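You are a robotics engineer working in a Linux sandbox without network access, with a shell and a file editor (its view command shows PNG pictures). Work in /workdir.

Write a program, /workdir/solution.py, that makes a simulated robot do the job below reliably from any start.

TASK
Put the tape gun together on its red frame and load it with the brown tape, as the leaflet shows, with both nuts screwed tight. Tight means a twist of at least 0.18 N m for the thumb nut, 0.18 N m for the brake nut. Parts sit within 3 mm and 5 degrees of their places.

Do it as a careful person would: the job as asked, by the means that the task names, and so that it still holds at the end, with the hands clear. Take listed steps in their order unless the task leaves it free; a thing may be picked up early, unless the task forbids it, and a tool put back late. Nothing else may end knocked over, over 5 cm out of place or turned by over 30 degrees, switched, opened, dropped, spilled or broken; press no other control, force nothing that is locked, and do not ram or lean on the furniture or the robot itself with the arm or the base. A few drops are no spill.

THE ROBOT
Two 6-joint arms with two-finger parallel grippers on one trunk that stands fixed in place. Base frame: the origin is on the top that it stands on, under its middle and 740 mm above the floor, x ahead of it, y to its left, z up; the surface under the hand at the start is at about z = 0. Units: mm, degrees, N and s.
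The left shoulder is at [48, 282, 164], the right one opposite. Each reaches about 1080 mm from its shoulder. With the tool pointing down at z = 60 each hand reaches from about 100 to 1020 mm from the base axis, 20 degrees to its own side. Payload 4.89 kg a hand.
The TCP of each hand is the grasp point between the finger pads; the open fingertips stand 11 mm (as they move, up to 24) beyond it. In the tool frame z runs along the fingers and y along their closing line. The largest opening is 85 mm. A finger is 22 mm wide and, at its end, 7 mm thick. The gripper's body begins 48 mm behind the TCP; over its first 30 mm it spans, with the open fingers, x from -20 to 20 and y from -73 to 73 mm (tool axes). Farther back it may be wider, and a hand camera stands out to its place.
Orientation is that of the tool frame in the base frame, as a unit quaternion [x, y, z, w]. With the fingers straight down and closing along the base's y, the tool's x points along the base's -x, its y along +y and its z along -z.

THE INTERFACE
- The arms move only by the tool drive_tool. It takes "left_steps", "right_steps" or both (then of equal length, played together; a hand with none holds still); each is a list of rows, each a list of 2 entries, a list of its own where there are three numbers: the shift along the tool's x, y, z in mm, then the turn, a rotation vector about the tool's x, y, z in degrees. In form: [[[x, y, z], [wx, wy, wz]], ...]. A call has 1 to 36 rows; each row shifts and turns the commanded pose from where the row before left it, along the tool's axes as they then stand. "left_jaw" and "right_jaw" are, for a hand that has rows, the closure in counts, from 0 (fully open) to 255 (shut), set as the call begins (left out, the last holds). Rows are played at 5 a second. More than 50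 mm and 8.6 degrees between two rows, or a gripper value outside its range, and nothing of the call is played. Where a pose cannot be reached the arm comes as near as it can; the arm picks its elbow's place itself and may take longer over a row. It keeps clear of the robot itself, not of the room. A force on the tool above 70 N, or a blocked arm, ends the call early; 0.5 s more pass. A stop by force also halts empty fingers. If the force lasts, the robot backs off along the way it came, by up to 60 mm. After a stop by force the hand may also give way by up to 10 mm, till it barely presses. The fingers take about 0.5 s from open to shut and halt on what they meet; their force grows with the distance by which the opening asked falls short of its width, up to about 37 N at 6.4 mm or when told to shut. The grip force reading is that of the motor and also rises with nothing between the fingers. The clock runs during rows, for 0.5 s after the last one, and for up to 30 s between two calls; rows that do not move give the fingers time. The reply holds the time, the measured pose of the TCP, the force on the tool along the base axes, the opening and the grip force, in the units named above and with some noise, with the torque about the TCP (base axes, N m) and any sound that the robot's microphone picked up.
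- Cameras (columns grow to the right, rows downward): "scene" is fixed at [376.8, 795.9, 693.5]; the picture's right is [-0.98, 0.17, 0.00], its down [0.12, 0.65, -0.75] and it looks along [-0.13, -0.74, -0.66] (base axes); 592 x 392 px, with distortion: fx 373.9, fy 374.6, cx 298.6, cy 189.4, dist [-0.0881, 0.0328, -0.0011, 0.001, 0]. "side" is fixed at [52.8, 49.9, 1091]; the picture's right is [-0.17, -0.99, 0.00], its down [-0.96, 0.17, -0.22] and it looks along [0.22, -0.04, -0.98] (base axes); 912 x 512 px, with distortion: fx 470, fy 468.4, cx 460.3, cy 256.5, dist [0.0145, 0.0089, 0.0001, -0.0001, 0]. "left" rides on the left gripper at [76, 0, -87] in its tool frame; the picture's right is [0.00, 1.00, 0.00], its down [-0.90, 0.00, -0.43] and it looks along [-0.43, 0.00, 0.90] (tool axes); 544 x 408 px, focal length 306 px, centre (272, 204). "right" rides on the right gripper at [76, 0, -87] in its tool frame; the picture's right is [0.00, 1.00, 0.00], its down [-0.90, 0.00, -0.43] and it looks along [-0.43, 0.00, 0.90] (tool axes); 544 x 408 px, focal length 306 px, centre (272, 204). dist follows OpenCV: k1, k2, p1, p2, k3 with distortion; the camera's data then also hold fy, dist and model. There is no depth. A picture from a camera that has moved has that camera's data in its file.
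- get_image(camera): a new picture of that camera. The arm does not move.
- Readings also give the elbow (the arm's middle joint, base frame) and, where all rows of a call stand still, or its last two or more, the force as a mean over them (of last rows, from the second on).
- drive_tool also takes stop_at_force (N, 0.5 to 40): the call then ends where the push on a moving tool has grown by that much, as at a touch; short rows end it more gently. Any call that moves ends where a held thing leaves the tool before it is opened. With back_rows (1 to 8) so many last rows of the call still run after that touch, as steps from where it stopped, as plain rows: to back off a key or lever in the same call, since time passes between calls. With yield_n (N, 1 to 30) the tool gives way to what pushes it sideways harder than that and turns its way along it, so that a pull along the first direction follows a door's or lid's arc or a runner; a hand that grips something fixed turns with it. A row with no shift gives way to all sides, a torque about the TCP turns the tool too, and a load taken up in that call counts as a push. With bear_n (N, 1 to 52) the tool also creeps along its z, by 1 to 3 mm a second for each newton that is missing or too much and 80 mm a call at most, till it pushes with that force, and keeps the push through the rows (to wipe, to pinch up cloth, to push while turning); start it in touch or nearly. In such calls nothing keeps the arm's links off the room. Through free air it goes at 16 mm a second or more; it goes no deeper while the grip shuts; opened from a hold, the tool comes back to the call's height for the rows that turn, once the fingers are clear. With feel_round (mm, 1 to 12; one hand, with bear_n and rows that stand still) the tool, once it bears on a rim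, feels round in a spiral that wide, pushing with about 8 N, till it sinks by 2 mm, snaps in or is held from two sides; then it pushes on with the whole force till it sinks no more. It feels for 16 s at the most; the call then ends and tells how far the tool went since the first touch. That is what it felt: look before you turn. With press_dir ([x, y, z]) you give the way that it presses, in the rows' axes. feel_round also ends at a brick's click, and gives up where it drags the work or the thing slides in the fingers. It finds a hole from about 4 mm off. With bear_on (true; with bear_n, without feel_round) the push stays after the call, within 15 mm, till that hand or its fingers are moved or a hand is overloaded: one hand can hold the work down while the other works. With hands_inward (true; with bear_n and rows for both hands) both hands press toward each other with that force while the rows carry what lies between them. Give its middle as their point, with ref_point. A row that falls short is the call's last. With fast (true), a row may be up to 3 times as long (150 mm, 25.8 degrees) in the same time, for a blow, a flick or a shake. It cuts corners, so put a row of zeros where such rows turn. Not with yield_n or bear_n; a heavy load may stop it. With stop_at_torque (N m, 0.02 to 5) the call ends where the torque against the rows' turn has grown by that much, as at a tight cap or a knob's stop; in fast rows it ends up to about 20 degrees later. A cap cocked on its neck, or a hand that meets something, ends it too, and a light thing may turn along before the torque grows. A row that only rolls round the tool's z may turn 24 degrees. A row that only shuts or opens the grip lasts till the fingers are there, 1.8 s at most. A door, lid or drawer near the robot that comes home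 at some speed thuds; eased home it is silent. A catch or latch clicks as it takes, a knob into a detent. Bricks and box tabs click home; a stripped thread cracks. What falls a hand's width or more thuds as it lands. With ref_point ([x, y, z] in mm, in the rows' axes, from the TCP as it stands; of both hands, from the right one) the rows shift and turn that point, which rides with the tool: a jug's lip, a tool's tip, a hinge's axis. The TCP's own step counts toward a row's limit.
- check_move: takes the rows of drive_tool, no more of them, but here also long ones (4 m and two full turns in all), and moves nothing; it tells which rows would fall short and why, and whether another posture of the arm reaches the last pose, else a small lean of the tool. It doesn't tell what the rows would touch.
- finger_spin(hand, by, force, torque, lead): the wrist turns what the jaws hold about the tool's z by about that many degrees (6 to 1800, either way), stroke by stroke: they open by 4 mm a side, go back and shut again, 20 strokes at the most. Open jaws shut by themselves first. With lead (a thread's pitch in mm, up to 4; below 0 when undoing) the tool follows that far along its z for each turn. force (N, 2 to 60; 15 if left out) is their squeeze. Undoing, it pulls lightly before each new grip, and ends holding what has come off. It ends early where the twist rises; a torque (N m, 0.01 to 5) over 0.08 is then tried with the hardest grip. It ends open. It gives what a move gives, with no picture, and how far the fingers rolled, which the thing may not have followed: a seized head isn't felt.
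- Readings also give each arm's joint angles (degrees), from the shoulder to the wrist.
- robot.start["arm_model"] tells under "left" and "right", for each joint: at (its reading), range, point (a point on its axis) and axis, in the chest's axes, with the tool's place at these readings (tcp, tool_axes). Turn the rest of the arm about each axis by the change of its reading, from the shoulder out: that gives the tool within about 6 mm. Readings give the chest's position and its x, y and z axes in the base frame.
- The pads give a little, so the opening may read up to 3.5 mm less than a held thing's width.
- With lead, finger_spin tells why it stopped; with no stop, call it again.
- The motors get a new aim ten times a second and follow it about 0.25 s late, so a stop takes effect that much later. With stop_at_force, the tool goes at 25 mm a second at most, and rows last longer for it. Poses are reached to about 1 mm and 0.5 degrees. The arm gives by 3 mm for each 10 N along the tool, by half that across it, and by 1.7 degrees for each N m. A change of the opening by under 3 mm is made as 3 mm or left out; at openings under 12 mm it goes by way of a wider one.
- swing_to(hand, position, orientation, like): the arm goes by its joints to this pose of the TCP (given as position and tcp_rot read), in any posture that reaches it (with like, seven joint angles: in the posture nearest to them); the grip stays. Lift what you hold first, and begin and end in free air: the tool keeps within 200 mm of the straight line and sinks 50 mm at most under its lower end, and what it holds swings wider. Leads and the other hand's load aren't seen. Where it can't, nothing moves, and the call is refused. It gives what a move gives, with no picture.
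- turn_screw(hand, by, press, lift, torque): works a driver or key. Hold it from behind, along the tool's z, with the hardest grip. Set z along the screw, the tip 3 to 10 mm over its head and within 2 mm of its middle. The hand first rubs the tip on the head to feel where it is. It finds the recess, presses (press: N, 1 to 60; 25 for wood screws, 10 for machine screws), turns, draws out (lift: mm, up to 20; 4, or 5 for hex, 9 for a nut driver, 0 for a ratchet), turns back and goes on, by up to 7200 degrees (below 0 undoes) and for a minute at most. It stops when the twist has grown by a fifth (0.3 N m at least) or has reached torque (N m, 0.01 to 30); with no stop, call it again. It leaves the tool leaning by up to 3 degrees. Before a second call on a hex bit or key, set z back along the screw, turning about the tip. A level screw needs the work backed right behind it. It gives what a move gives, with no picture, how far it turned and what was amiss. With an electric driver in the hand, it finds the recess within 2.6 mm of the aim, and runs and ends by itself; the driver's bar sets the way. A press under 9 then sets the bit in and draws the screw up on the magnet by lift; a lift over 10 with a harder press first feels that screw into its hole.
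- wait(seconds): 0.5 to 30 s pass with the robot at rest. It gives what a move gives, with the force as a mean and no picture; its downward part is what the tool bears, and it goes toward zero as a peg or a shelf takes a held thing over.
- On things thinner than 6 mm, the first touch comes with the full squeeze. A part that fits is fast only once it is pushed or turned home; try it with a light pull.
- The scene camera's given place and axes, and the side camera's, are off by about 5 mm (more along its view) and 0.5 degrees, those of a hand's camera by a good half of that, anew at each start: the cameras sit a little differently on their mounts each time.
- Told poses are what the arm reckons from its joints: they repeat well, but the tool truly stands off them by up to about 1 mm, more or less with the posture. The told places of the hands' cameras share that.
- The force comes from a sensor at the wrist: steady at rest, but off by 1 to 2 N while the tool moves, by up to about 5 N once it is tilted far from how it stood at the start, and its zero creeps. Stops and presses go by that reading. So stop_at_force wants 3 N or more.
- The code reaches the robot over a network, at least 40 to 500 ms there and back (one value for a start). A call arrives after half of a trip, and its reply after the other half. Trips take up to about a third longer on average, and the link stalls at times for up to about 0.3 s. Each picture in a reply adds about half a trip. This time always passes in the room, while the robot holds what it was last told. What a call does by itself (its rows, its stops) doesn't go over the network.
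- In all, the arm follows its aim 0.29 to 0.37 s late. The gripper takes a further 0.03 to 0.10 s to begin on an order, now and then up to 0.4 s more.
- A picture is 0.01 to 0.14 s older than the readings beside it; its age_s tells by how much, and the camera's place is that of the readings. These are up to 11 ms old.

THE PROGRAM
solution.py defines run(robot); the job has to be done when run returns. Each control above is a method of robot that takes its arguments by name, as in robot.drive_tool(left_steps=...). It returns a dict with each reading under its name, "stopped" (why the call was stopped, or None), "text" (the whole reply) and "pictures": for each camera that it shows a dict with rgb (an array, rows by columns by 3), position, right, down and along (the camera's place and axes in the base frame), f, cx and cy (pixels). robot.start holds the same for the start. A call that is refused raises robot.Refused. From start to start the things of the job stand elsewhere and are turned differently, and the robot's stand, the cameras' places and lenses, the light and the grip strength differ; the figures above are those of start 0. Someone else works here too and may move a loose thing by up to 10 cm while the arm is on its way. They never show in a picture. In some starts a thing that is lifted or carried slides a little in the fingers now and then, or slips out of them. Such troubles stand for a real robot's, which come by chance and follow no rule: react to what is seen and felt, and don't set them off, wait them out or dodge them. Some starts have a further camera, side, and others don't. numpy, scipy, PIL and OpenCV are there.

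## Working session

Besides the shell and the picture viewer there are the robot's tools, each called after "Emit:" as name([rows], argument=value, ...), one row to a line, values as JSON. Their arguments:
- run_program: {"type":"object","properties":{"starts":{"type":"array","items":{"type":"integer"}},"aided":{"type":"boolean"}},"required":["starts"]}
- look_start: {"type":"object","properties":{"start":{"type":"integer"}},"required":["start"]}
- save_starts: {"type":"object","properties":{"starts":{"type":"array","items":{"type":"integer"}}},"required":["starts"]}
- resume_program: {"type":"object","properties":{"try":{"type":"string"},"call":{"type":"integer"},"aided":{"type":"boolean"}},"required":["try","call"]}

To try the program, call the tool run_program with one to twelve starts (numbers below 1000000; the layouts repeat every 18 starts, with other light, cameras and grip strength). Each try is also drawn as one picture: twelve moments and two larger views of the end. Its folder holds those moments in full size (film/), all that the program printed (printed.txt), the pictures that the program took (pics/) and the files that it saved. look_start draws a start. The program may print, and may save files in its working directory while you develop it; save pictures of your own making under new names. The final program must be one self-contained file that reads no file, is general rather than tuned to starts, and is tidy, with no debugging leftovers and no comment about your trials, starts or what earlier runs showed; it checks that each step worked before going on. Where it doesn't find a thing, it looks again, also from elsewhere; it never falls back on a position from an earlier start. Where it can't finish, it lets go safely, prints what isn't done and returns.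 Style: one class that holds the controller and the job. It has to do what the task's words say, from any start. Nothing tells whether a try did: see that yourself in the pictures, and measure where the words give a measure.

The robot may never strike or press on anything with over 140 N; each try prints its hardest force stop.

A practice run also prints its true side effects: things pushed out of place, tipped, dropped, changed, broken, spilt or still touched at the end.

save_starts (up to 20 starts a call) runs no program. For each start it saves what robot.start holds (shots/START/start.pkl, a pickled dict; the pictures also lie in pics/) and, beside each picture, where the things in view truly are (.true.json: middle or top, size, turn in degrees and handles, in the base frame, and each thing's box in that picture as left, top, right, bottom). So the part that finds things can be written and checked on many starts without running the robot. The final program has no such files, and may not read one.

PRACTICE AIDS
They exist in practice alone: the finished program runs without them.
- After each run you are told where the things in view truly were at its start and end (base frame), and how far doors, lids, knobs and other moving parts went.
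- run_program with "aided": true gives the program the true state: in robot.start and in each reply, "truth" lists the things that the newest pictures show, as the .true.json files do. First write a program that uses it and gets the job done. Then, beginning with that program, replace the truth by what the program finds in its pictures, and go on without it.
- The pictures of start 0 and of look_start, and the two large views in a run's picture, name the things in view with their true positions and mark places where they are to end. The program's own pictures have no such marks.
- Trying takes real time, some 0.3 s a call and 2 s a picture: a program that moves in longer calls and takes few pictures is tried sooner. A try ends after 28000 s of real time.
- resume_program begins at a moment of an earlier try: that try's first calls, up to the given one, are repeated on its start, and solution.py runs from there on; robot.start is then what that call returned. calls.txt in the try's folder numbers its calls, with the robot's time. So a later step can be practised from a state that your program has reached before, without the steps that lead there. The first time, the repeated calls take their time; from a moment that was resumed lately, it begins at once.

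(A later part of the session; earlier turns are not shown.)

```bash
cd /workdir; ls; ls dev; wc -l dev/*.py; cat dev/build.sh
```

```text
__pycache__
dev
pics
runs
shots
solution.py
start0
arm.py
base.py
build.sh
data.py
drop.py
drops.py
e1.py
e2.py
e3.py
e4.py
e5.py
e6.py
e7.py
fitdev.py
g.py
geo.py
job.py
lib.py
log.py
m_frame.py
m_frame2.py
m_parts.py
moves.py
parts.py
resume.py
t_gamma.py
tile.py
truth.pkl
vision.py
x.py
   140 dev/arm.py
    40 dev/base.py
    13 dev/data.py
    28 dev/drop.py
    18 dev/drops.py
    11 dev/e1.py
    19 dev/e2.py
    29 dev/e3.py
    19 dev/e4.py
    49 dev/e5.py
    40 dev/e6.py
     8 dev/e7.py
    49 dev/fitdev.py
   205 dev/g.py
   133 dev/geo.py
   841 dev/job.py
    52 dev/lib.py
    67 dev/log.py
    40 dev/m_frame.py
    35 dev/m_frame2.py
    48 dev/m_parts.py
    11 dev/moves.py
   141 dev/parts.py
    28 dev/resume.py
    14 dev/t_gamma.py
    27 dev/tile.py
   218 dev/vision.py
    39 dev/x.py
  2362 total
#!/bin/bash
cd /workdir; cat dev/g.py dev/arm.py dev/parts.py dev/vision.py dev/job.py "$@" > solution.py; python3 -m py_compile solution.py
```

```bash
cd /workdir; cat dev/g.py dev/arm.py
```

```text
import itertools
from collections import namedtuple
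from contextlib import contextmanager, suppress

import cv2
import numpy as np
from numpy.linalg import inv as inverse, norm
from scipy.spatial.transform import Rotation


def rigid(place=(0, 0, 0), turn=(0, 0, 0)):
    """A pose as a 4 x 4 matrix, from a place (mm) and a rotation vector (degrees)."""
    pose = np.eye(4)
    pose[:3, :3] = cv2.Rodrigues(np.radians(np.asarray(turn, float)))[0]
    pose[:3, 3] = place
    return pose


def upright(x, y, z=0.0, yaw=0.0):
    return rigid((x, y, z), (0, 0, yaw))


def carry(pose, points):
    return np.asarray(points, float) @ pose[:3, :3].T + pose[:3, 3]


def turn_of(pose):
    return Rotation.from_matrix(pose[:3, :3]).as_rotvec(degrees=True)


def yaw_of(pose):
    return float(np.degrees(np.arctan2(pose[1, 0] - pose[0, 1], pose[0, 0] + pose[1, 1])))


def tilt_of(pose):
    return float(np.degrees(np.arccos(np.clip(pose[2, 2], -1, 1))))


def raised(pose, height):
    return rigid((0, 0, height)) @ pose


def apart(pose, other):
    """The distance (mm) and the angle (degrees) between two poses."""
    step = inverse(pose) @ other
    return norm(step[:3, 3]), norm(turn_of(step))


def eased(rows):
    """Shares of a way for a move that starts and ends gently and is no faster than one of so many even rows."""
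    shares = np.linspace(0, 1, int(1.5 * rows) + 2)[1:]
    return shares ** 2 * (3 - 2 * shares)


def straight(start, end, step, gently=True):
    """Poses along the line between two poses, at most `step` mm apart."""
    way, (distance, angle) = inverse(start) @ end, apart(start, end)
    rows = max(distance / step, angle / 5)
    shares = eased(rows) if gently else np.linspace(0, 1, int(rows) + 2)[1:]
    return [start @ rigid(share * way[:3, 3], share * turn_of(way)) for share in shares]


def unit(vectors):
    return vectors / (norm(vectors, axis=-1, keepdims=True) + 1e-12)


def circle(radius, x=0.0, y=0.0, corners=36):
    angles = np.arange(corners) * 2 * np.pi / corners
    radius = radius * (1 + (np.pi / corners) ** 2 / 3)
    return np.stack([x + radius * np.cos(angles), y + radius * np.sin(angles)], 1)


def box(x0, x1, y0, y1):
    return np.array([[x0, y0], [x1, y0], [x1, y1], [x0, y1]], float)


def rounded(corners, radii):
    """An anticlockwise convex outline with its corners rounded off."""
    corners, outline = np.asarray(corners, float), []
    for corner, before, after, radius in zip(corners, np.roll(corners, 1, 0), np.roll(corners, -1, 0), radii):
        back, ahead = unit(before - corner), unit(after - corner)
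        half = np.arccos(back @ ahead) / 2
        centre = corner + unit(back + ahead) * radius / np.sin(half)
        angles = np.arctan2(back[0], -back[1]) + np.linspace(0, np.pi - 2 * half, 5)
        outline.append(centre + radius * np.c_[np.cos(angles), np.sin(angles)])
    return np.concatenate(outline)


def loft(*rings, use='tsb'):
    """A convex solid through anticlockwise (outline, height) rings; `use` names its edges: top, side, bottom."""
    levels = [np.c_[outline, np.full(len(outline), float(height))] for outline, height in rings]
    up = np.tile([0.0, 0.0, 1.0], (len(levels[0]), 1))
    bands = [unit(np.cross(np.roll(low, -1, 0) - low, high - low)) for low, high in zip(levels, levels[1:])]
    faces = [-up, *bands, up]
    rims = [(level, np.roll(level, -1, 0), faces[k], faces[k + 1]) for k, level in enumerate(levels)]
    edges = {'b': rims[:1], 't': rims[1:],
             's': [(levels[k], levels[k + 1], band, np.roll(band, 1, 0)) for k, band in enumerate(bands)]}
    corners, normals = np.concatenate(levels), np.concatenate([*bands, up[:1], -up[:1]])
    return {'corners': corners, 'normals': normals, 'offsets': (normals @ corners.T).max(1),
            'edges': [np.stack(group, 1) for key in use for group in edges[key]]}


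def prism(outline, low, high, use='tsb'):
    return loft((outline, low), (outline, high), use=use)


def mark(outline, height, facing=1.0):
    """The rim of a hole in a level face."""
    points = np.c_[outline, np.full(len(outline), height)]
    normal = np.tile([0.0, 0.0, facing], (len(points), 1))
    return {'edges': [np.stack([points, np.roll(points, -1, 0), normal, 0 * normal], 1)]}


def model(*pieces, spacing=2.0):
    """Points along the pieces' edges, each with its direction and the normals of its two faces."""
    edges = np.concatenate([e for piece in pieces for e in piece['edges']])
    counts = np.maximum(1, np.round(norm(edges[:, 1] - edges[:, 0], axis=1) / spacing)).astype(int)
    share = np.concatenate([(np.arange(n) + 0.5) / n for n in counts])[:, None]
    start, end, face_a, face_b = np.repeat(edges, counts, 0).transpose(1, 0, 2)
    solids = [piece for piece in pieces if 'normals' in piece]
    corners = np.concatenate([solid['corners'] for solid in solids])
    centre = (corners.min(0) + corners.max(0)) / 2
    return {'points': start + share * (end - start), 'along': unit(end - start), 'face_a': face_a, 'face_b': face_b,
            'sharp': (face_a * face_b).sum(1) < 0.8, 'solids': solids, 'corners': corners, 'centre': centre,
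            'radius': norm(corners - centre, axis=1).max()}


def shift_of(shape, pose, other):
    """How far a shape's corners lie apart at two poses, at the most."""
    return norm(carry(pose - other, shape['corners']), axis=1).max()


def distinct(shape, poses, count, spacing):
    """The first few of the poses that lie well apart."""
    chosen = []
    for pose in poses:
        if len(chosen) < count and all(shift_of(shape, pose, other) > spacing for other in chosen):
            chosen.append(pose)
    return chosen


def heights(shape, pose):
    """The heights of a shape's lowest and highest corners."""
    levels = carry(pose, shape['corners'])[:, 2]
    return levels.min(), levels.max()


def shape_gaps(shape, pose, balls):
    """The gap from each ball (x, y, z, radius) to a shape, or 40 mm if it is wider."""
    centres, gaps = carry(inverse(pose), balls[..., :3]), np.full(balls.shape[:-1], 40.0)
    near = norm(centres - shape['centre'], axis=-1) - balls[..., 3] < shape['radius'] + 40
    outside = [(centres[near] @ solid['normals'].T - solid['offsets']).max(1) for solid in shape['solids']]
    gaps[near] = np.minimum(np.min(outside, 0) - balls[near][:, 3], 40)
    return gaps


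def hidden(solids, points, eye, grow=-0.15):
    """Which of the points one of the solids hides from the eye."""
    result = np.zeros(len(points), bool)
    for solid in solids:
        start = solid['normals'] @ eye - solid['offsets'] - grow
        end = points @ solid['normals'].T - solid['offsets'] - grow
        crossing = start / np.where(np.abs(start - end) < 1e-9, 1e-9, start - end)
        enter = np.where((start > 0) & (end <= 0), crossing, 0).max(1)
        leave = np.where((start <= 0) & (end > 0), crossing, 1).min(1)
        result |= ~((start > 0) & (end > 0)).any(1) & (enter < leave)
    return result


def project(view, points):
    """Pixels of points given in the camera's frame."""
    return view['centre'] + view['focal'] * points[..., :2] / np.maximum(points[..., 2:], 1.0)


def visible_edges(shape, seen_at, view, covers=()):
    """Indices of a shape's edge points that show; poses are given in the camera's frame."""
    eye = inverse(seen_at)[:3, 3]
    sight = unit(eye - shape['points'])
    front_a, front_b = (sight * shape['face_a']).sum(1) > 0, (sight * shape['face_b']).sum(1) > 0
    index = np.flatnonzero((front_a != front_b) | (front_a & shape['sharp']))
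    local = carry(seen_at, shape['points'][index])
    pixels = project(view, local)
    height, width = view['image'].shape[:2]
    keep = (local[:, 2] > 20) & (pixels > 4).all(1) & (pixels < (width - 5, height - 5)).all(1)
    keep &= ~hidden(shape['solids'], shape['points'][index], eye) | ~shape['face_b'][index].any(1)
    for solids, pose in covers:
        keep &= ~hidden(solids, carry(inverse(pose), local), inverse(pose)[:3, 3], grow=0.7)
    return index[keep]


def find_edges(view, pixels, tangents, reach):
    """For each point, the normal, the way along it to the likeliest edge (px) and that edge's strength."""
    normals = np.stack([tangents[:, 1], -tangents[:, 0]], 1)
    steps = np.arange(-reach - 1.5, reach + 1.51, 0.5)
    line = pixels[:, None] + steps[None, :, None] * normals[:, None]
    profile = sum(cv2.remap(view['image'], (line + side * tangents[:, None]).astype(np.float32), None,
                            cv2.INTER_CUBIC, borderMode=cv2.BORDER_REPLICATE) for side in (-1, 0, 1)) / 3
    slope = norm((profile[:, 2:] - profile[:, :-2]).reshape(len(pixels), len(steps) - 2, -1), axis=2)
    middle, before, after = slope[:, 1:-1], slope[:, :-2], slope[:, 2:]
    steps = steps[2:-2]
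    worth = np.where((middle >= before) & (middle > after), np.sqrt(middle), 0) * np.exp(-0.8 * (steps / reach) ** 2)
    best = np.arange(len(pixels)), worth.argmax(1)
    bend = np.minimum(before[best] - 2 * middle[best] + after[best], -1e-6)
    shift = steps[best[1]] + 0.25 * np.clip((before[best] - after[best]) / bend, -1, 1)
    return normals, shift, np.where(worth[best] > 0, middle[best], 0)


# ---------------------------------------------------------------- the arms' kinematics and bulk

SIDE = {'left': 1, 'right': -1}
OTHER = {'left': 'right', 'right': 'left'}
SHOULDER_Z, UPPER_ARM, FOREARM, WRIST_OFFSET, WRIST_LINK, WRIST_TO_TCP = 164.0, 425.0, 392.0, 134.0, 100.0, 242.0
FIRST_WRIST_BALL, FIRST_HAND_BALL = 23, 34
POINTING_DOWN = np.diag([-1.0, 1.0, -1.0, 1.0])
CAMERA_MOUNT = rigid((76, 0, -86.8), (0, -25.48, 0)) @ rigid(turn=(0, 0, 90))
MAST = np.array([[0, 0, 0, 0, 0, 30, 48], [-50, 0, 92, 38, 0, 92, 30], [0, 0, 100, -150, 0, 820, 24],
                 [-130, -30, 860, -130, 30, 860, 75]], float)


def fingertip(opening):
    """How far the fingertips stand beyond the TCP."""
    return 24 - 61.4 * (1 - np.sqrt(1 - ((opening / 2 - 7.2) / 57.15) ** 2))


def finger_solids(opening):
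    """The gripper as it hides things from its own camera, in the tool's frame."""
    half, tip = opening / 2, fingertip(opening)
    solids = [prism(box(-20, 20, -42, 42), -100, -48)]
    for side in (-1, 1):
        def span(x, near, far):
            return box(-x, x, *sorted((side * near, side * far)))
        solids += [prism(span(11.3, half, half + 8), tip - 38, tip), prism(span(9, half + 7, half + 13), tip - 38, tip - 5),
                   loft((span(20, 4, 74), -90), (span(19, half - 1, half + 36), tip - 36))]
    return solids


def hand_balls(opening):
    """The gripper and its camera as balls (x, y, z, radius) in the tool's frame."""
    half, tip = opening / 2, fingertip(opening)
    balls = [(0, 0, -100, 42), (0, 0, -135, 42), (81, 0, -99, 25), (52, 0, -118, 14), (-42, 0, -102, 24)]
    for side in (-1, 1):
        balls += [(0, side * 16, -68, 22)]
        for x in (-8, 8):
            balls += [(x, side * (half + 3.5), tip - 3.5, 3.7), (1.3 * x, side * (half + 10), tip - 45, 10),
                      (x, side * (half + 26), tip - 53, 9), (1.3 * x, side * (57 + half / 5), -66 - half / 2, 11)]
            balls += [(0.75 * x, side * (half + 6.5), tip - back, 6) for back in (11, 20, 29)]
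    return np.array(balls)


def backed(pose, distance=30):
    return pose @ rigid((0, 0, -distance))


def retreat(pose):
    """Poses on the way by which an open hand leaves a part: back along its fingers, then up."""
    return np.array([pose, backed(pose, 14), backed(pose), raised(backed(pose), 28), raised(backed(pose), 70)])


def tool_poses(base, side, stances):
    """Tool poses of stances: heading and reach from the arm's base, height, and roll, pitch and lean of the tool."""
    heading, reach, height, roll, pitch, lean = np.atleast_2d(stances).T
    cos, sin = np.cos(np.radians(heading)), np.sin(np.radians(heading))
    poses = np.tile(np.eye(4), (len(heading), 1, 1))
    poses[:, :3, :3] = Rotation.from_euler('ZYX', np.c_[heading + roll, 180 + pitch, lean], degrees=True).as_matrix()
    poses[:, :3, 3] = np.c_[base[0] + reach * cos + side * WRIST_OFFSET * sin,
                            base[1] + reach * sin - side * WRIST_OFFSET * cos, height]
    return poses


def stance_of(base, side, pose):
    away = pose[:2, 3] - base
    reach = np.sqrt(max(away @ away - WRIST_OFFSET ** 2, 1.0))
    heading = np.degrees(np.arctan2(away[1], away[0]) + side * np.arctan2(WRIST_OFFSET, reach))
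    yaw, pitch, lean = np.degrees([np.arctan2(-pose[1, 0], -pose[0, 0]), np.arcsin(pose[2, 0]), np.arctan2(-pose[2, 1], -pose[2, 2])])
    return np.array([heading, reach, pose[2, 3], (yaw - heading + 180) % 360 - 180, pitch, lean])


def skeleton(base, side, poses):
    """An arm's links as capsules (start, end, radius) at each tool pose, and the room left in its joints (degrees)."""
    axis = poses[:, :3, 2]
    wrist = poses[:, :3, 3] - WRIST_TO_TCP * axis
    foot, up = np.tile(np.r_[base, 0.0], (len(poses), 1)), np.array([0.0, 0.0, 1.0])
    away = (wrist - foot)[:, :2]
    distance = norm(away, axis=1)
    heading = np.arctan2(away[:, 1], away[:, 0]) + side * np.arcsin(np.minimum(WRIST_OFFSET / distance, 1))
    out = np.c_[np.cos(heading), np.sin(heading), 0 * heading]
    inward = side * np.cross(out, up)
    link = unit(np.cross(axis, -side * inward))
    knuckle = wrist - WRIST_LINK * link
    shoulder = foot + SHOULDER_Z * up
    ahead, above = ((knuckle - shoulder) * out).sum(1), knuckle[:, 2] - SHOULDER_Z
    bend = np.arccos(np.clip((ahead ** 2 + above ** 2 - UPPER_ARM ** 2 - FOREARM ** 2) / (2 * UPPER_ARM * FOREARM), -1, 1))
    lean = np.arctan2(ahead, above) - np.arctan2(FOREARM * np.sin(bend), UPPER_ARM + FOREARM * np.cos(bend))
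    elbow = shoulder + UPPER_ARM * (np.sin(lean)[:, None] * out + np.cos(lean)[:, None] * up)
    roll = np.arctan2((np.cross(link, poses[:, :3, 0]) * axis).sum(1), -(link * poses[:, :3, 0]).sum(1))
    room = np.min([172 - np.degrees(np.abs(roll)), np.degrees(bend) - 16, 160 - np.degrees(bend), distance - 160,
                   55 - np.degrees(np.abs(np.arcsin((axis * inward).sum(1))))], 0)
    links = [(foot, shoulder, 66), (shoulder, shoulder + 150 * inward, 62),
             (shoulder + 138 * inward, elbow + 138 * inward, 52), (elbow + 150 * inward, elbow + 10 * inward, 62),
             (elbow + 7 * inward, knuckle - 127 * inward, 42), (knuckle - 137 * inward, knuckle, 42),
             (knuckle - 12 * link, wrist, 42), (wrist - 12 * axis, wrist + 100 * axis, 42)]
    return np.stack([np.c_[a, b, np.full(len(poses), r)] for a, b, r in links], 1), room


def arm_balls(links, poses, hand):
    """Balls that fill the links from the shoulder outward, followed by the hand's balls."""
    balls = []
    for link, count in zip(links.transpose(1, 0, 2)[1:], (3, 8, 3, 9, 4, 3, 4)):
        share = np.linspace(0, 1, count)[None, :, None]
        centres = link[:, None, :3] * (1 - share) + link[:, None, 3:6] * share
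        balls.append(np.concatenate([centres, np.broadcast_to(link[:, None, 6:], (len(poses), count, 1))], 2))
    centres = hand[:, :3] @ poses[:, :3, :3].transpose(0, 2, 1) + poses[:, None, :3, 3]
    balls.append(np.concatenate([centres, np.broadcast_to(hand[:, 3:], (len(poses), len(hand), 1))], 2))
    return np.concatenate(balls, 1)


def capsule_gaps(balls, capsules):
    """Gaps between balls (poses, n, 4) and capsules (poses or 1, m, 7), as (poses, n, m)."""
    start, span = capsules[:, None, :, :3], (capsules[..., 3:6] - capsules[..., :3])[:, None]
    offset = balls[:, :, None, :3] - start
    share = np.clip((offset * span).sum(-1) / ((span * span).sum(-1) + 1e-9), 0, 1)
    return norm(offset - share[..., None] * span, axis=-1) - balls[:, :, None, 3] - capsules[:, None, :, 6]


def arm_capsules(base, side, pose):
    """A whole arm at a tool pose as capsules."""
    hand = [np.r_[carry(pose, [start, end]).ravel(), radius]
            for start, end, radius in (((0, 0, -95), (0, 0, -35), 70), ((40, 0, -105), (81, 0, -99), 27))]
    return np.concatenate([skeleton(base, side, pose[None])[0][0], hand])


def capsule_balls(capsules):
    share = np.linspace(0, 1, 9)[:, None, None]
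    return (capsules[:, [0, 1, 2, 6]] * (1 - share) + capsules[:, 3:] * share).reshape(-1, 4)


def stance_path(base, side, corners, step):
    """Tool poses through stances, about `step` mm apart, slowing at each corner."""
    stances = []
    for start, end in zip(corners, corners[1:]):
        heading, reach, height, roll, pitch, lean = change = end - start
        distance = norm([np.radians(heading) * (max(start[1], end[1]) + 60), reach, height])
        rows = max(distance / step, max(abs(heading + roll) + abs(pitch) + abs(lean), abs(heading)) * 5.5 / step)
        stances += [start + share * change for share in eased(rows)] if rows > 0.02 or not stances else []
    return tool_poses(base, side, stances)
```

```bash
cd /workdir; cat dev/parts.py
```

```text
# ---------------------------------------------------------------- the parts, each in its own frame, standing on z = 0

def bore(radius, height, x=0.0, sunk=0.0):
    """Both rims of a hole through a part, `sunk` below its faces."""
    rim = circle(radius, x, corners=20)
    return {'edges': mark(rim, height - sunk)['edges'] + mark(rim, sunk, -1.0)['edges']}


def nut(knob, boss, hole):
    brass = {**prism(circle(boss, corners=24), 0, 5.4, use='sb'), 'bare': True}
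    return model(prism(circle(knob), 5.4, 16), brass, bore(hole, 16), spacing=1.5)


def pin(x, y, radius, top, taper, tip):
    return loft((circle(radius, x, y, 16), 16), (circle(radius, x, y, 16), top - taper), (circle(tip, x, y, 16), top), use='ts')


def tube(inner, outer, height):
    inside, outside = circle(inner, corners=16), circle(outer, corners=16)
    staves = [prism([inside[k - 1], outside[k - 1], outside[k], inside[k]], 0, height, use='') for k in range(16)]
    return [*staves, {'edges': prism(circle(outer, corners=60), 0, height)['edges']}, mark(circle(inner), height)]


def rib(x, y):
    return loft((box(-x, x, -y, y), 3), (box(-x, x, -y, y), 44), (box(-min(x, 33.2), min(x, 33.2), -min(y, 33.2), min(y, 33.2)), 51), use='ts')


PLATE = rounded([(-87, -16), (41, -16), (69, 54), (53, 103.8), (5, 99.8), (-87, 20)], (8.7, 7.8, 18.5, 19.7, 18.8, 8.5))
FRAME = model(prism(PLATE, 12, 15.8, use='t'), prism(box(-12, 36, -12, 12), 16, 23.7, use='t'),
              loft((box(-77, -69, -4, 4), 16), (box(-77, -69, -4, 4), 61.7), (box(-75.4, -70.6, -2.4, 2.4), 66), use='ts'),
              pin(-40, 0, 3, 76, 4.3, 2.1), pin(0, 0, 3, 86, 1, 2), pin(24, 0, 3, 76, 4.3, 2.1), pin(35, 70, 4, 92, 1, 3))
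BOARD = box(-109, 91, -37, 123)

SHAPES = {
    'frame': FRAME,
    'board': model(prism(BOARD, 0, 12, use='t')),
    'rest': model(prism(box(-64.5, -52.5, -25, 25), 0, 12), prism(box(5.5, 17.5, -25, 25), 0, 12)),
    'leaflet': model(loft((box(-210, 210, 0, 193), 0), (box(-210, 210, 188, 193), 265)), spacing=8),
    'wiper flap': model(prism(box(-8, 8, -8, 8), 0, 51), mark(box(-4.4, 4.4, -4.4, 4.4), 51), mark(box(-4.4, 4.4, -4.4, 4.4), 0, -1.0),
                        prism(box(-1.5, 1.5, 8, 30), 2, 50, use='tb'),
                        prism([(-1.5, 30), (1.5, 30), (-6.1, 52.2), (-9, 50.9)], 2, 50)),
    'pressure roller': model(prism(circle(13.95), 0, 51), bore(5, 51), bore(3.5, 51, sunk=1.5)),
    'pistol grip': model(prism(box(-10.8, 34.7, -12, 12), 0, 44), bore(3.7, 44), bore(3.7, 44, 24),
                         prism([(-5.2, -11.5), (17.6, -119), (50.3, -114), (46, -70), (30.5, -11.5)], 1.5, 31.5)),
    'cheek bar': model(prism(box(-85, 38, -14, 14), 0, 4), bore(3.6, 4, -40), bore(3.6, 4), bore(3.6, 4, 24)),
    'thumb nut': nut(13.72, 8.2, 3.55),
    'tape hub': model(prism(circle(42, corners=48), 0, 3, use='tb'), prism(circle(11), 3, 52, use='ts'), bore(6.5, 52),
                      rib(37.4, 1.95), rib(1.95, 37.4)),
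    'parcel tape': model(*tube(38, 49, 48), mark(circle(41), 48), spacing=3),
    'brake disc': model(prism(circle(16), 0, 10), bore(5.8, 10), bore(4.5, 10, sunk=1.4), spacing=1.5),
    'brake nut': nut(17.62, 10, 4.55),
}

X, Y, Z = np.eye(3)
ROUND = 15

# The pads close along `axis` on a `point` of the part, where it is `width` wide, and reach from `least` to `depth` past that point.
# They may go `undercut` below the part, and the hand may be pitched by up to `pitch` against the part's upright.
# A `tipping` grasp is too far from the holes to thread the part onto its pins.
Grasp = namedtuple('Grasp', 'point axis width depth least undercut pitch tipping', defaults=(0, 0, 90, False))
# seat: the part's place on the frame; pin: the height of what it goes onto; repeat: the turn after which it looks the same;
# rests: the directions that may point up when it lies about, in order of how often it must be tipped to stand upright;
# press: where along x, and how far apart, the fingertips press it home; two_faced: either face may be up;
# lead: its thread's pitch; push: the force (N) that it takes on its pin without turning in the fingers.
Part = namedtuple('Part', 'colour seat pin repeat grasps rests press two_faced lead push', defaults=([[Z]], (0, 14), False, 0, 8))

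# In the leaflet's order.
PARTS = {
    'wiper flap': Part('blue', (-73, 0, 16), 66, 360, [Grasp((0, 0, 36), X, 16, 14), Grasp((0, 0, 25.5), Z, 51, 7, least=-2)],
                       [[Z], [Y], [(1, 0.017, 0), (-1, -0.295, 0), -Z]], (0, 0)),
    'pressure roller': Part('black', (-40, 0, 16), 76, ROUND, [Grasp((0, 0, 36), X, 28, 14), Grasp((0, 0, 25.5), Z, 51, 10)],
                            [[Z], [Y]], two_faced=True),
    'pistol grip': Part('black', (0, 0, 24), 86, 360, [Grasp((17.7, -33, 16.5), (1, 0.222, 0), 38.5, 10.5), Grasp((30.5, -95, 16.5), (1, 0.155, 0), 37, 10.5, tipping=True),
                                                  Grasp((21, -48, 16.5), Z, 30, 11)],
                        [[Z], [-Y], [(1, 0.266, 0), (-1, -0.137, 0), (0, 0.119, -1)]], (12, 14), push=4),
    'cheek bar': Part('red', (0, 0, 68), 86, 360, [Grasp((-22, 0, 2), Y, 28, 9, undercut=9), Grasp((-22, 0, 2), Y, 28, 2)],
                      press=(-8, 14), push=6),
    'thumb nut': Part('black', (0, 0, 72), 86, ROUND, [Grasp((0, 0, 10.7), X, 28, 6.7), Grasp((0, 0, 8), Z, 16, 9)],
                      [[Z], [Y], [-Z]], lead=1.0),
    'tape hub': Part('white', (35, 70, 16), 92, 90, [Grasp((0, 0, 40), (1, 1, 0), 27, 14, pitch=0), Grasp((18.7, 18.7, 36), (1, -1, 0), 55.6, 12)],
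                     [[Z], [(1, 1, 0.5)]]),
    'parcel tape': Part('brown', (35, 70, 19), 92, ROUND, [Grasp((43.4, 0, 41), X, 11.5, 10), Grasp((0, 0, 24), Z, 48, 0)],
                        [[Z], [Y]], (0, 80), two_faced=True),
    'brake disc': Part('yellow', (35, 70, 68), 92, ROUND, [Grasp((0, 0, 5), X, 32, 3.5), Grasp((0, 0, 5), Z, 10, 9)],
                       [[Z], [Y]], two_faced=True),
    'brake nut': Part('green', (35, 70, 78), 92, ROUND, [Grasp((0, 0, 10.7), X, 36, 6.7), Grasp((0, 0, 8), Z, 16, 9)],
                      [[Z], [Y], [-Z]], lead=1.25),
}
COLOURS = {'frame': 'red', 'board': 'brown', 'rest': 'brown', **{name: part.colour for name, part in PARTS.items()}}
LEAFLET_FRONT = [(box(-210, 210, 0, 50), 1), (box(-210, 210, -14, -2), -0.5), (box(210, 240, 0, 25), -0.4), (box(-240, -210, 0, 25), -0.4)]


def twins(name):
    """The turns of a part after which it looks the same."""
    faces = [np.eye(4)] + [rigid((0, 0, 2 * SHAPES[name]['centre'][2]), (180, 0, 0))] * PARTS[name].two_faced
    return [upright(0, 0, 0, turn) @ face for face in faces for turn in range(0, 360, PARTS[name].repeat)]


def turn_toward(pose, other):
    """The turn about a pose's own z that brings it nearest to another."""
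    return upright(0, 0, 0, yaw_of(inverse(pose) @ other))


def nearest_twin(name, pose, like):
    """Of the poses in which a part looks the same, the one nearest to `like`."""
    pose = max((pose @ twin for twin in twins(name)), key=lambda twin: (twin * like)[:3, :3].sum())
    return pose @ turn_toward(pose, like) if PARTS[name].repeat == ROUND else pose


def resting(name, up):
    """A part's pose on the table, its middle over the origin, with one of its directions pointing up."""
    up = unit(np.asarray(up, float))
    pose = rigid(turn=unit(np.cross(up, Z) + 1e-6 * X) * np.degrees(np.arccos(up[2])))
    return rigid((*-carry(pose, SHAPES[name]['centre'])[:2], -heights(SHAPES[name], pose)[0])) @ pose


def nearest_rest(name, pose):
    """How often a part at a pose must be tipped to stand upright, and the part's direction that would point up on the table."""
    rests = [(rank, twin[:3, :3] @ unit(np.asarray(up, float))) for rank, ups in enumerate(PARTS[name].rests) for up in ups for twin in twins(name)]
    return max(rests, key=lambda rest: rest[1] @ pose[2, :3])


def grasp_pose(name, grasp, flip, pitch, start, end):
    """The tool's pose in a part's frame, pitched when the part is at `end` and clear of the ground at both poses, if there is one."""
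    across = flip * unit(np.asarray(grasp.axis, float))
    ahead = unit(np.cross(end[2, :3], across))
    axes = np.c_[ahead, across, np.cross(ahead, across)] @ rigid(turn=(0, pitch, 0))[:3, :3]
    offsets, depths = np.arange(-9.0, 10, 1.5), grasp.depth
    for pose in (start, end):
        x_rise, y_rise, z_rise = pose[2, :3] @ axes
        if z_rise > -0.4 or abs(y_rise) > 0.36:
            return None
        room = carry(pose, grasp.point)[2] - heights(SHAPES[name], pose)[0] + grasp.undercut - 0.9
        room -= 11 * abs(x_rise) + (grasp.width / 2 + 7) * abs(y_rise)
        depths = np.minimum(depths, (room - offsets * x_rise) / -z_rise)
    best = np.argmax(depths - 0.4 * np.abs(offsets))
    pose = rigid(grasp.point + axes @ (-offsets[best], 0, depths[best] - fingertip(grasp.width)))
    pose[:3, :3] = axes
    return pose if depths[best] >= grasp.least else None
```

```bash
cd /workdir; cat dev/vision.py
```

```text
# ---------------------------------------------------------------- finding things by colour and outline

TINTS = {'red': (0.92, -0.1), 'blue': (-0.38, 0.43), 'brown': (0.28, -0.39), 'yellow': (0.28, -1.12),
         'green': (-0.42, -0.33), 'white': (0.05, -0.08)}
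CELL = 4.0
MAP = np.dstack(np.meshgrid(np.arange(-100, 1000, CELL), np.arange(-900, 900, CELL), indexing='ij'))


def ground(view, pixels, height=0.0):
    """Where the sight lines of pixels meet a level plane."""
    camera, flat = view['camera'], (pixels - view['centre']) / view['focal']
    rays = flat @ camera[:3, :2].T + camera[:3, 2]
    return camera[:3, 3] + rays * (height - camera[2, 3]) / np.minimum(rays[..., 2:], -0.05)


def open_ground(view, things, balls, edges):
    """The pixels whose sight lines reach the table within its edges, past the things and the balls."""
    height, width = view['image'].shape[:2]
    grid = np.stack(np.meshgrid(np.arange(1.5, width, 4), np.arange(1.5, height, 4)), -1)
    points, eye = ground(view, grid.reshape(-1, 2)), view['camera'][:3, 3]
    centres = balls[:, :3] - eye
    blocked = (unit(points - eye) @ centres.T > np.sqrt(np.maximum((centres ** 2).sum(1) - balls[:, 3] ** 2, 1))).any(1)
    for axis, sign, distance, _ in edges:
        blocked |= sign * points[:, axis] > distance - 8
    for solids, pose in things:
        blocked |= hidden(solids, carry(inverse(pose), points), carry(inverse(pose), eye), grow=2.0)
    return cv2.resize((~blocked).reshape(grid.shape[:2]).astype(np.float32), (width, height)) > 0.9


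def colours(view, bench):
    """How well each pixel shows each colour, measured against the table top, which fills most of `bench`."""
    red, green, blue = np.log(cv2.GaussianBlur(view['rgb'].astype(np.float32), (0, 0), 1.0) + 4).transpose(2, 0, 1)
    look = np.dstack([(red + green + blue) / 3, red - green, blue - green])
    coarse, chosen = look[2::4, 2::4], bench[2::4, 2::4]
    coolness = coarse[..., 2] - coarse[..., 1]
    grey = chosen & (np.abs(coarse[..., 1:]).max(2) < 0.3)
    if not grey.any():
        grey = ~grey
    look -= np.median(coarse[grey & (coolness >= np.median(coolness[grey]))], 0)
    weight = (chosen & (np.abs(coarse) < (0.45, 0.045, 0.045)).all(2)).astype(np.float32)[..., None]
    local = cv2.GaussianBlur(weight * coarse, (0, 0), 7) / (cv2.GaussianBlur(weight, (0, 0), 7)[..., None] + 0.02)
    light, tint = np.split(look - cv2.resize(local, look.shape[1::-1]), [1], 2)
    found = {name: np.clip(2 - 3 * norm(tint - shade, axis=2) / np.hypot(*shade), 0, 1).astype(np.float32)
             for name, shade in TINTS.items()}
    found['white'] *= light[..., 0] > -0.6
    found['black'] = np.clip((-0.25 - light[..., 0]) / 0.25, 0, 1) * (norm(tint, axis=2) < 0.18)
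    found['any'] = np.clip(norm(look[..., 1:], axis=2) / 0.03 - 1, 0, 1)
    found['look'] = look
    return found


def from_above(view, colour, height=0.0):
    """One of a view's colours on the grid MAP at a height, and where on the grid it is seen."""
    points = np.dstack([MAP, np.full(MAP.shape[:2], height)])
    pixels = project(view, carry(inverse(view['camera']), points)).astype(np.float32)
    return [cv2.remap(layer.astype(np.float32), pixels, None, cv2.INTER_NEAREST) for layer in (view['colours'][colour], view['free'])]


def best_place(views, colour, height, regions, merge):
    """The upright pose at which weighted outlines best cover a colour at a height, merged over the views, and its score."""
    maps, seen = np.array([from_above(view, colour, height) for view in views]).transpose(1, 0, 2, 3)
    shown, best = merge(np.ma.masked_array(maps, seen == 0), axis=0).filled(0.5).astype(np.float32), []
    for yaw in range(-180, 180, 3):
        kernel = np.zeros((141, 141), np.float32)
        for outline, weight in regions:
            corners = outline @ upright(0, 0, 0, yaw)[:2, :2].T / CELL + 70
            mask = cv2.fillConvexPoly(0 * kernel, np.round(corners[:, ::-1] * 8).astype(np.int32), 1, shift=3)
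            kernel += weight * mask / mask.sum()
        scores = cv2.filter2D(shown, -1, kernel, borderType=cv2.BORDER_REPLICATE)
        best.append((float(scores.max()), *MAP.reshape(-1, 2)[scores.argmax()], yaw))
    score, x, y, yaw = max(best)
    return upright(x, y, 0, yaw), score


def table_edge(views, axis, sign, beyond):
    """How far the table reaches along sign * axis, past `beyond`, and whether a wall stands there rather than green floor."""
    looks, seen = (np.moveaxis(np.array(layers), 1 + axis, 0)[::sign] for layers in zip(*(from_above(view, 'look') for view in views)))
    places, both = sign * np.moveaxis(MAP[..., axis], axis, 0)[::sign, 0], (seen[3:] * seen[:-3])[..., None]
    steps = (np.clip((looks[3:] - looks[:-3]) * (1, 4, 4), -0.3, 0.3) * both).sum((1, 2)) / (both.sum((1, 2)) + 60)
    edge = np.argmax(norm(steps, axis=1) * (places[:-3] > beyond))
    outside = looks[edge + 6:edge + 25][seen[edge + 6:edge + 25] > 0]
    return places[edge], len(outside) == 0 or np.percentile(outside[:, 1], 25) > -0.006


def silhouette(view, shape, pose, margin=7):
    """The window of the picture round a shape, the mask of its coloured parts in it and their whole area (px)."""
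    seen_at = inverse(view['camera']) @ pose
    local = [carry(seen_at, solid['corners']) for solid in shape['solids']]
    outlines = [np.clip(project(view, corners), -3000, 3000) for corners in local]
    points, size = np.concatenate(outlines), view['image'].shape[1::-1]
    low = np.clip(points.min(0) - margin, 0, size).astype(int)
    high = np.clip(points.max(0) + margin, low, size).astype(int)
    mask = np.zeros((high - low)[::-1], np.uint8)
    for k in np.argsort([-norm(corners.mean(0)) for corners in local]) if mask.size else ():
        hull = cv2.convexHull(np.round((outlines[k] - low) * 8).astype(np.int32))
        cv2.fillConvexPoly(mask, hull, int('bare' not in shape['solids'][k]), shift=3)
    framed = ((points >= 0) & (points < size)).all(1).mean()
    return (slice(low[1], high[1]), slice(low[0], high[0])), mask, max(mask.sum(), 1) / max(framed, 0.05)


def contrast(view, shape, pose, colour):
    """How much more a shape's silhouette shows its colour than its surround does, and the share of it in sight."""
    window, mask, area = silhouette(view, shape, pose)
    inside = (mask > 0) & view['free'][window]
    if inside.sum() < 20:
        return 0.0, 0.0
    around = (cv2.dilate(mask, np.ones((13, 13))) > cv2.dilate(mask, np.ones((3, 3)))) & view['free'][window]
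    shown = view['colours'][colour][window]
    return float(shown[inside].mean() - shown[around].sum() / max(around.sum(), 1)), float(inside.sum() / area)


def blobs(view, colour):
    """The middle and area (px) of each patch of a colour."""
    mask = ((view['colours'][colour] > 0.5) & view['free']).astype(np.uint8)
    mask = cv2.morphologyEx(cv2.morphologyEx(mask, cv2.MORPH_CLOSE, np.ones((3, 3))), cv2.MORPH_OPEN, np.ones((3, 3)))
    _, _, stats, middles = cv2.connectedComponentsWithStats(mask)
    return [(middle, area) for middle, area in zip(middles[1:], stats[1:, 4]) if area > 40]


def cover_blob(view, shape, attitude, middle, area):
    """The pose with this attitude at which the shape's visible silhouette is centred on a blob, if their sizes agree."""
    centre = carry(attitude, shape['centre'])
    target = ground(view, middle, centre[2])
    pose = rigid(target - centre) @ attitude
    for _ in range(3):
        window, mask, _ = silhouette(view, shape, pose)
        rows, columns = np.nonzero(mask & view['free'][window])
        if not 0.25 * area < len(rows) < 4 * area:
            return None
        shift = target - ground(view, np.array([columns.mean() + window[1].start, rows.mean() + window[0].start]), centre[2])
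        pose = rigid(shift) @ pose
        if norm(shift) < 3:
            break
    return pose


def edge_maps(rgb):
    """How well each pixel shows a sharp edge, for eight directions of its normal; soft shadows count for little."""
    light = np.log(rgb.astype(np.float32) + 10)
    fine, coarse = ([cv2.Sobel(cv2.GaussianBlur(light, (0, 0), blur), -1, *order, scale=1 / 8) for order in ((1, 0), (0, 1))]
                    for blur in (0.8, 2.5))
    slopes = np.array([[np.abs(x * cos + y * sin).mean(2) for x, y in (fine, coarse)]
                       for cos, sin in circle(1, corners=16)[:8].astype(np.float32)])
    sharp = slopes[:, 0] - slopes[:, 1] - 0.5 * np.roll(slopes[:, 0], 4, 0)
    return np.array([cv2.GaussianBlur(cv2.dilate(np.clip(layer / 0.035, 0, 1), np.ones((3, 3))), (0, 0), 0.8) for layer in sharp])


def edge_scores(view, shape, pose, shifts, covers=()):
    """How well a shape's edges lie on the picture's when shifted by each of the shifts (px), and how many points tell."""
    seen_at = inverse(view['camera']) @ pose
    index = visible_edges(shape, seen_at, view, covers)
    pixels = project(view, carry(seen_at, shape['points'][index]))
    tangents = project(view, carry(seen_at, shape['points'][index] + shape['along'][index])) - pixels
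    direction = np.round(np.arctan2(tangents[:, 1], tangents[:, 0]) * 8 / np.pi + 4).astype(int) % 8
    columns, rows = np.clip(np.round(pixels + shifts[:, None]), 0, np.array(view['free'].shape[::-1]) - 1).astype(int).T
    weight = norm(tangents, axis=1) * view['free'][rows, columns].T
    return (view['edges'][direction[:, None], rows, columns].T * weight).sum(1) / (weight.sum(1) + 8), weight.sum(1)


def slide_onto_edges(view, shape, pose, reach):
    """The pose, moved over the table by up to `reach` px, at which a shape best lies on the picture's edges, and its score."""
    shifts = np.dstack(np.meshgrid(*[np.linspace(-reach, reach, 17)] * 2)).reshape(-1, 2)
    scores, lengths = edge_scores(view, shape, pose, shifts)
    scores = scores * np.sqrt(lengths / (lengths.max() + 1e-9))
    centre = carry(pose, shape['centre'])
    pixel = project(view, carry(inverse(view['camera']), centre))
    return rigid(ground(view, pixel + shifts[scores.argmax()], centre[2]) - centre) @ pose, scores.max()


def slides(view, shape, pose, covers):
    """Poses to which a held shape may have slid between the pads, those that lie best on the picture's edges first."""
    camera, rows, found = view['camera'], np.arange(-44, 45, 2), []
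    centre = carry(inverse(camera) @ pose, shape['centre'])
    for depth, pitch in itertools.product(range(-9, 16, 3), range(-35, 36, 5)):
        guess = rigid(centre + depth * unit(centre), (pitch, 0, 0)) @ rigid(-centre) @ inverse(camera) @ pose
        scores = edge_scores(view, shape, camera @ guess, np.c_[0 * rows, rows], covers)[0] - 0.002 * (abs(pitch) + abs(depth))
        swing = np.arctan(centre[1] / centre[2]) - np.arctan(centre[1] / centre[2] + rows[scores.argmax()] / view['focal'])
        found.append((scores.max(), camera @ rigid(turn=(np.degrees(swing), 0, 0)) @ guess))
    return [pose for _, pose in sorted(found, key=lambda item: -item[0])]


def fit(scenes, spread, reaches):
    """Parameters, near zero by `spread`, at which scenes(parameters) best lies on its pictures' edges, and the share matched.

    A scene is a view, a shape, its pose in the camera's frame and the things that may cover it."""
    spread = np.asarray(spread, float)
    values, matched = np.zeros(len(spread)), 0.0
    for reach in reaches:
        sightings = []
        for view, shape, pose, covers in scenes(values):
            index = visible_edges(shape, pose, view, covers)
            if len(index) < 4:
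                sightings.append((index[:0], np.zeros((0, 2)), np.zeros(0), np.zeros(0)))
                continue
            points = shape['points'][index]
            pixels = project(view, carry(pose, points))
            tangents = unit(project(view, carry(pose, points + 0.1 * shape['along'][index])) - pixels)
            normals, shift, strength = find_edges(view, pixels, tangents, reach)
            sightings.append((index, normals, (pixels * normals).sum(1) + shift, np.clip((strength - 0.02) / 0.12, 0, 1)))

        def misses(at):
            return np.concatenate([(project(view, carry(pose, shape['points'][index])) * normals).sum(1) - edge
                                   for (view, shape, pose, _), (index, normals, edge, _) in zip(scenes(at), sightings)])

        trust, miss = np.concatenate([sighting[3] for sighting in sightings]), misses(values)
        if len(miss) < 12:
            return values, 0.0
        slopes = np.stack([(misses(values + 0.01 * axis) - miss) / 0.01 for axis in np.eye(len(values))], 1)
        step = 0 * values
        for _ in range(8):
            weight = trust / (1 + (4 * (miss + slopes @ step) / reach) ** 2) ** 2 / 0.27
            step = -np.linalg.solve(slopes.T @ (slopes * weight[:, None]) + np.diag(spread ** -2),
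                                    slopes.T @ (weight * miss) + values / spread ** 2)
        values = values + step
        matched = float(np.mean((np.abs(miss + slopes @ step) < 0.7) & (trust > 0.1)))
    return values, matched
```

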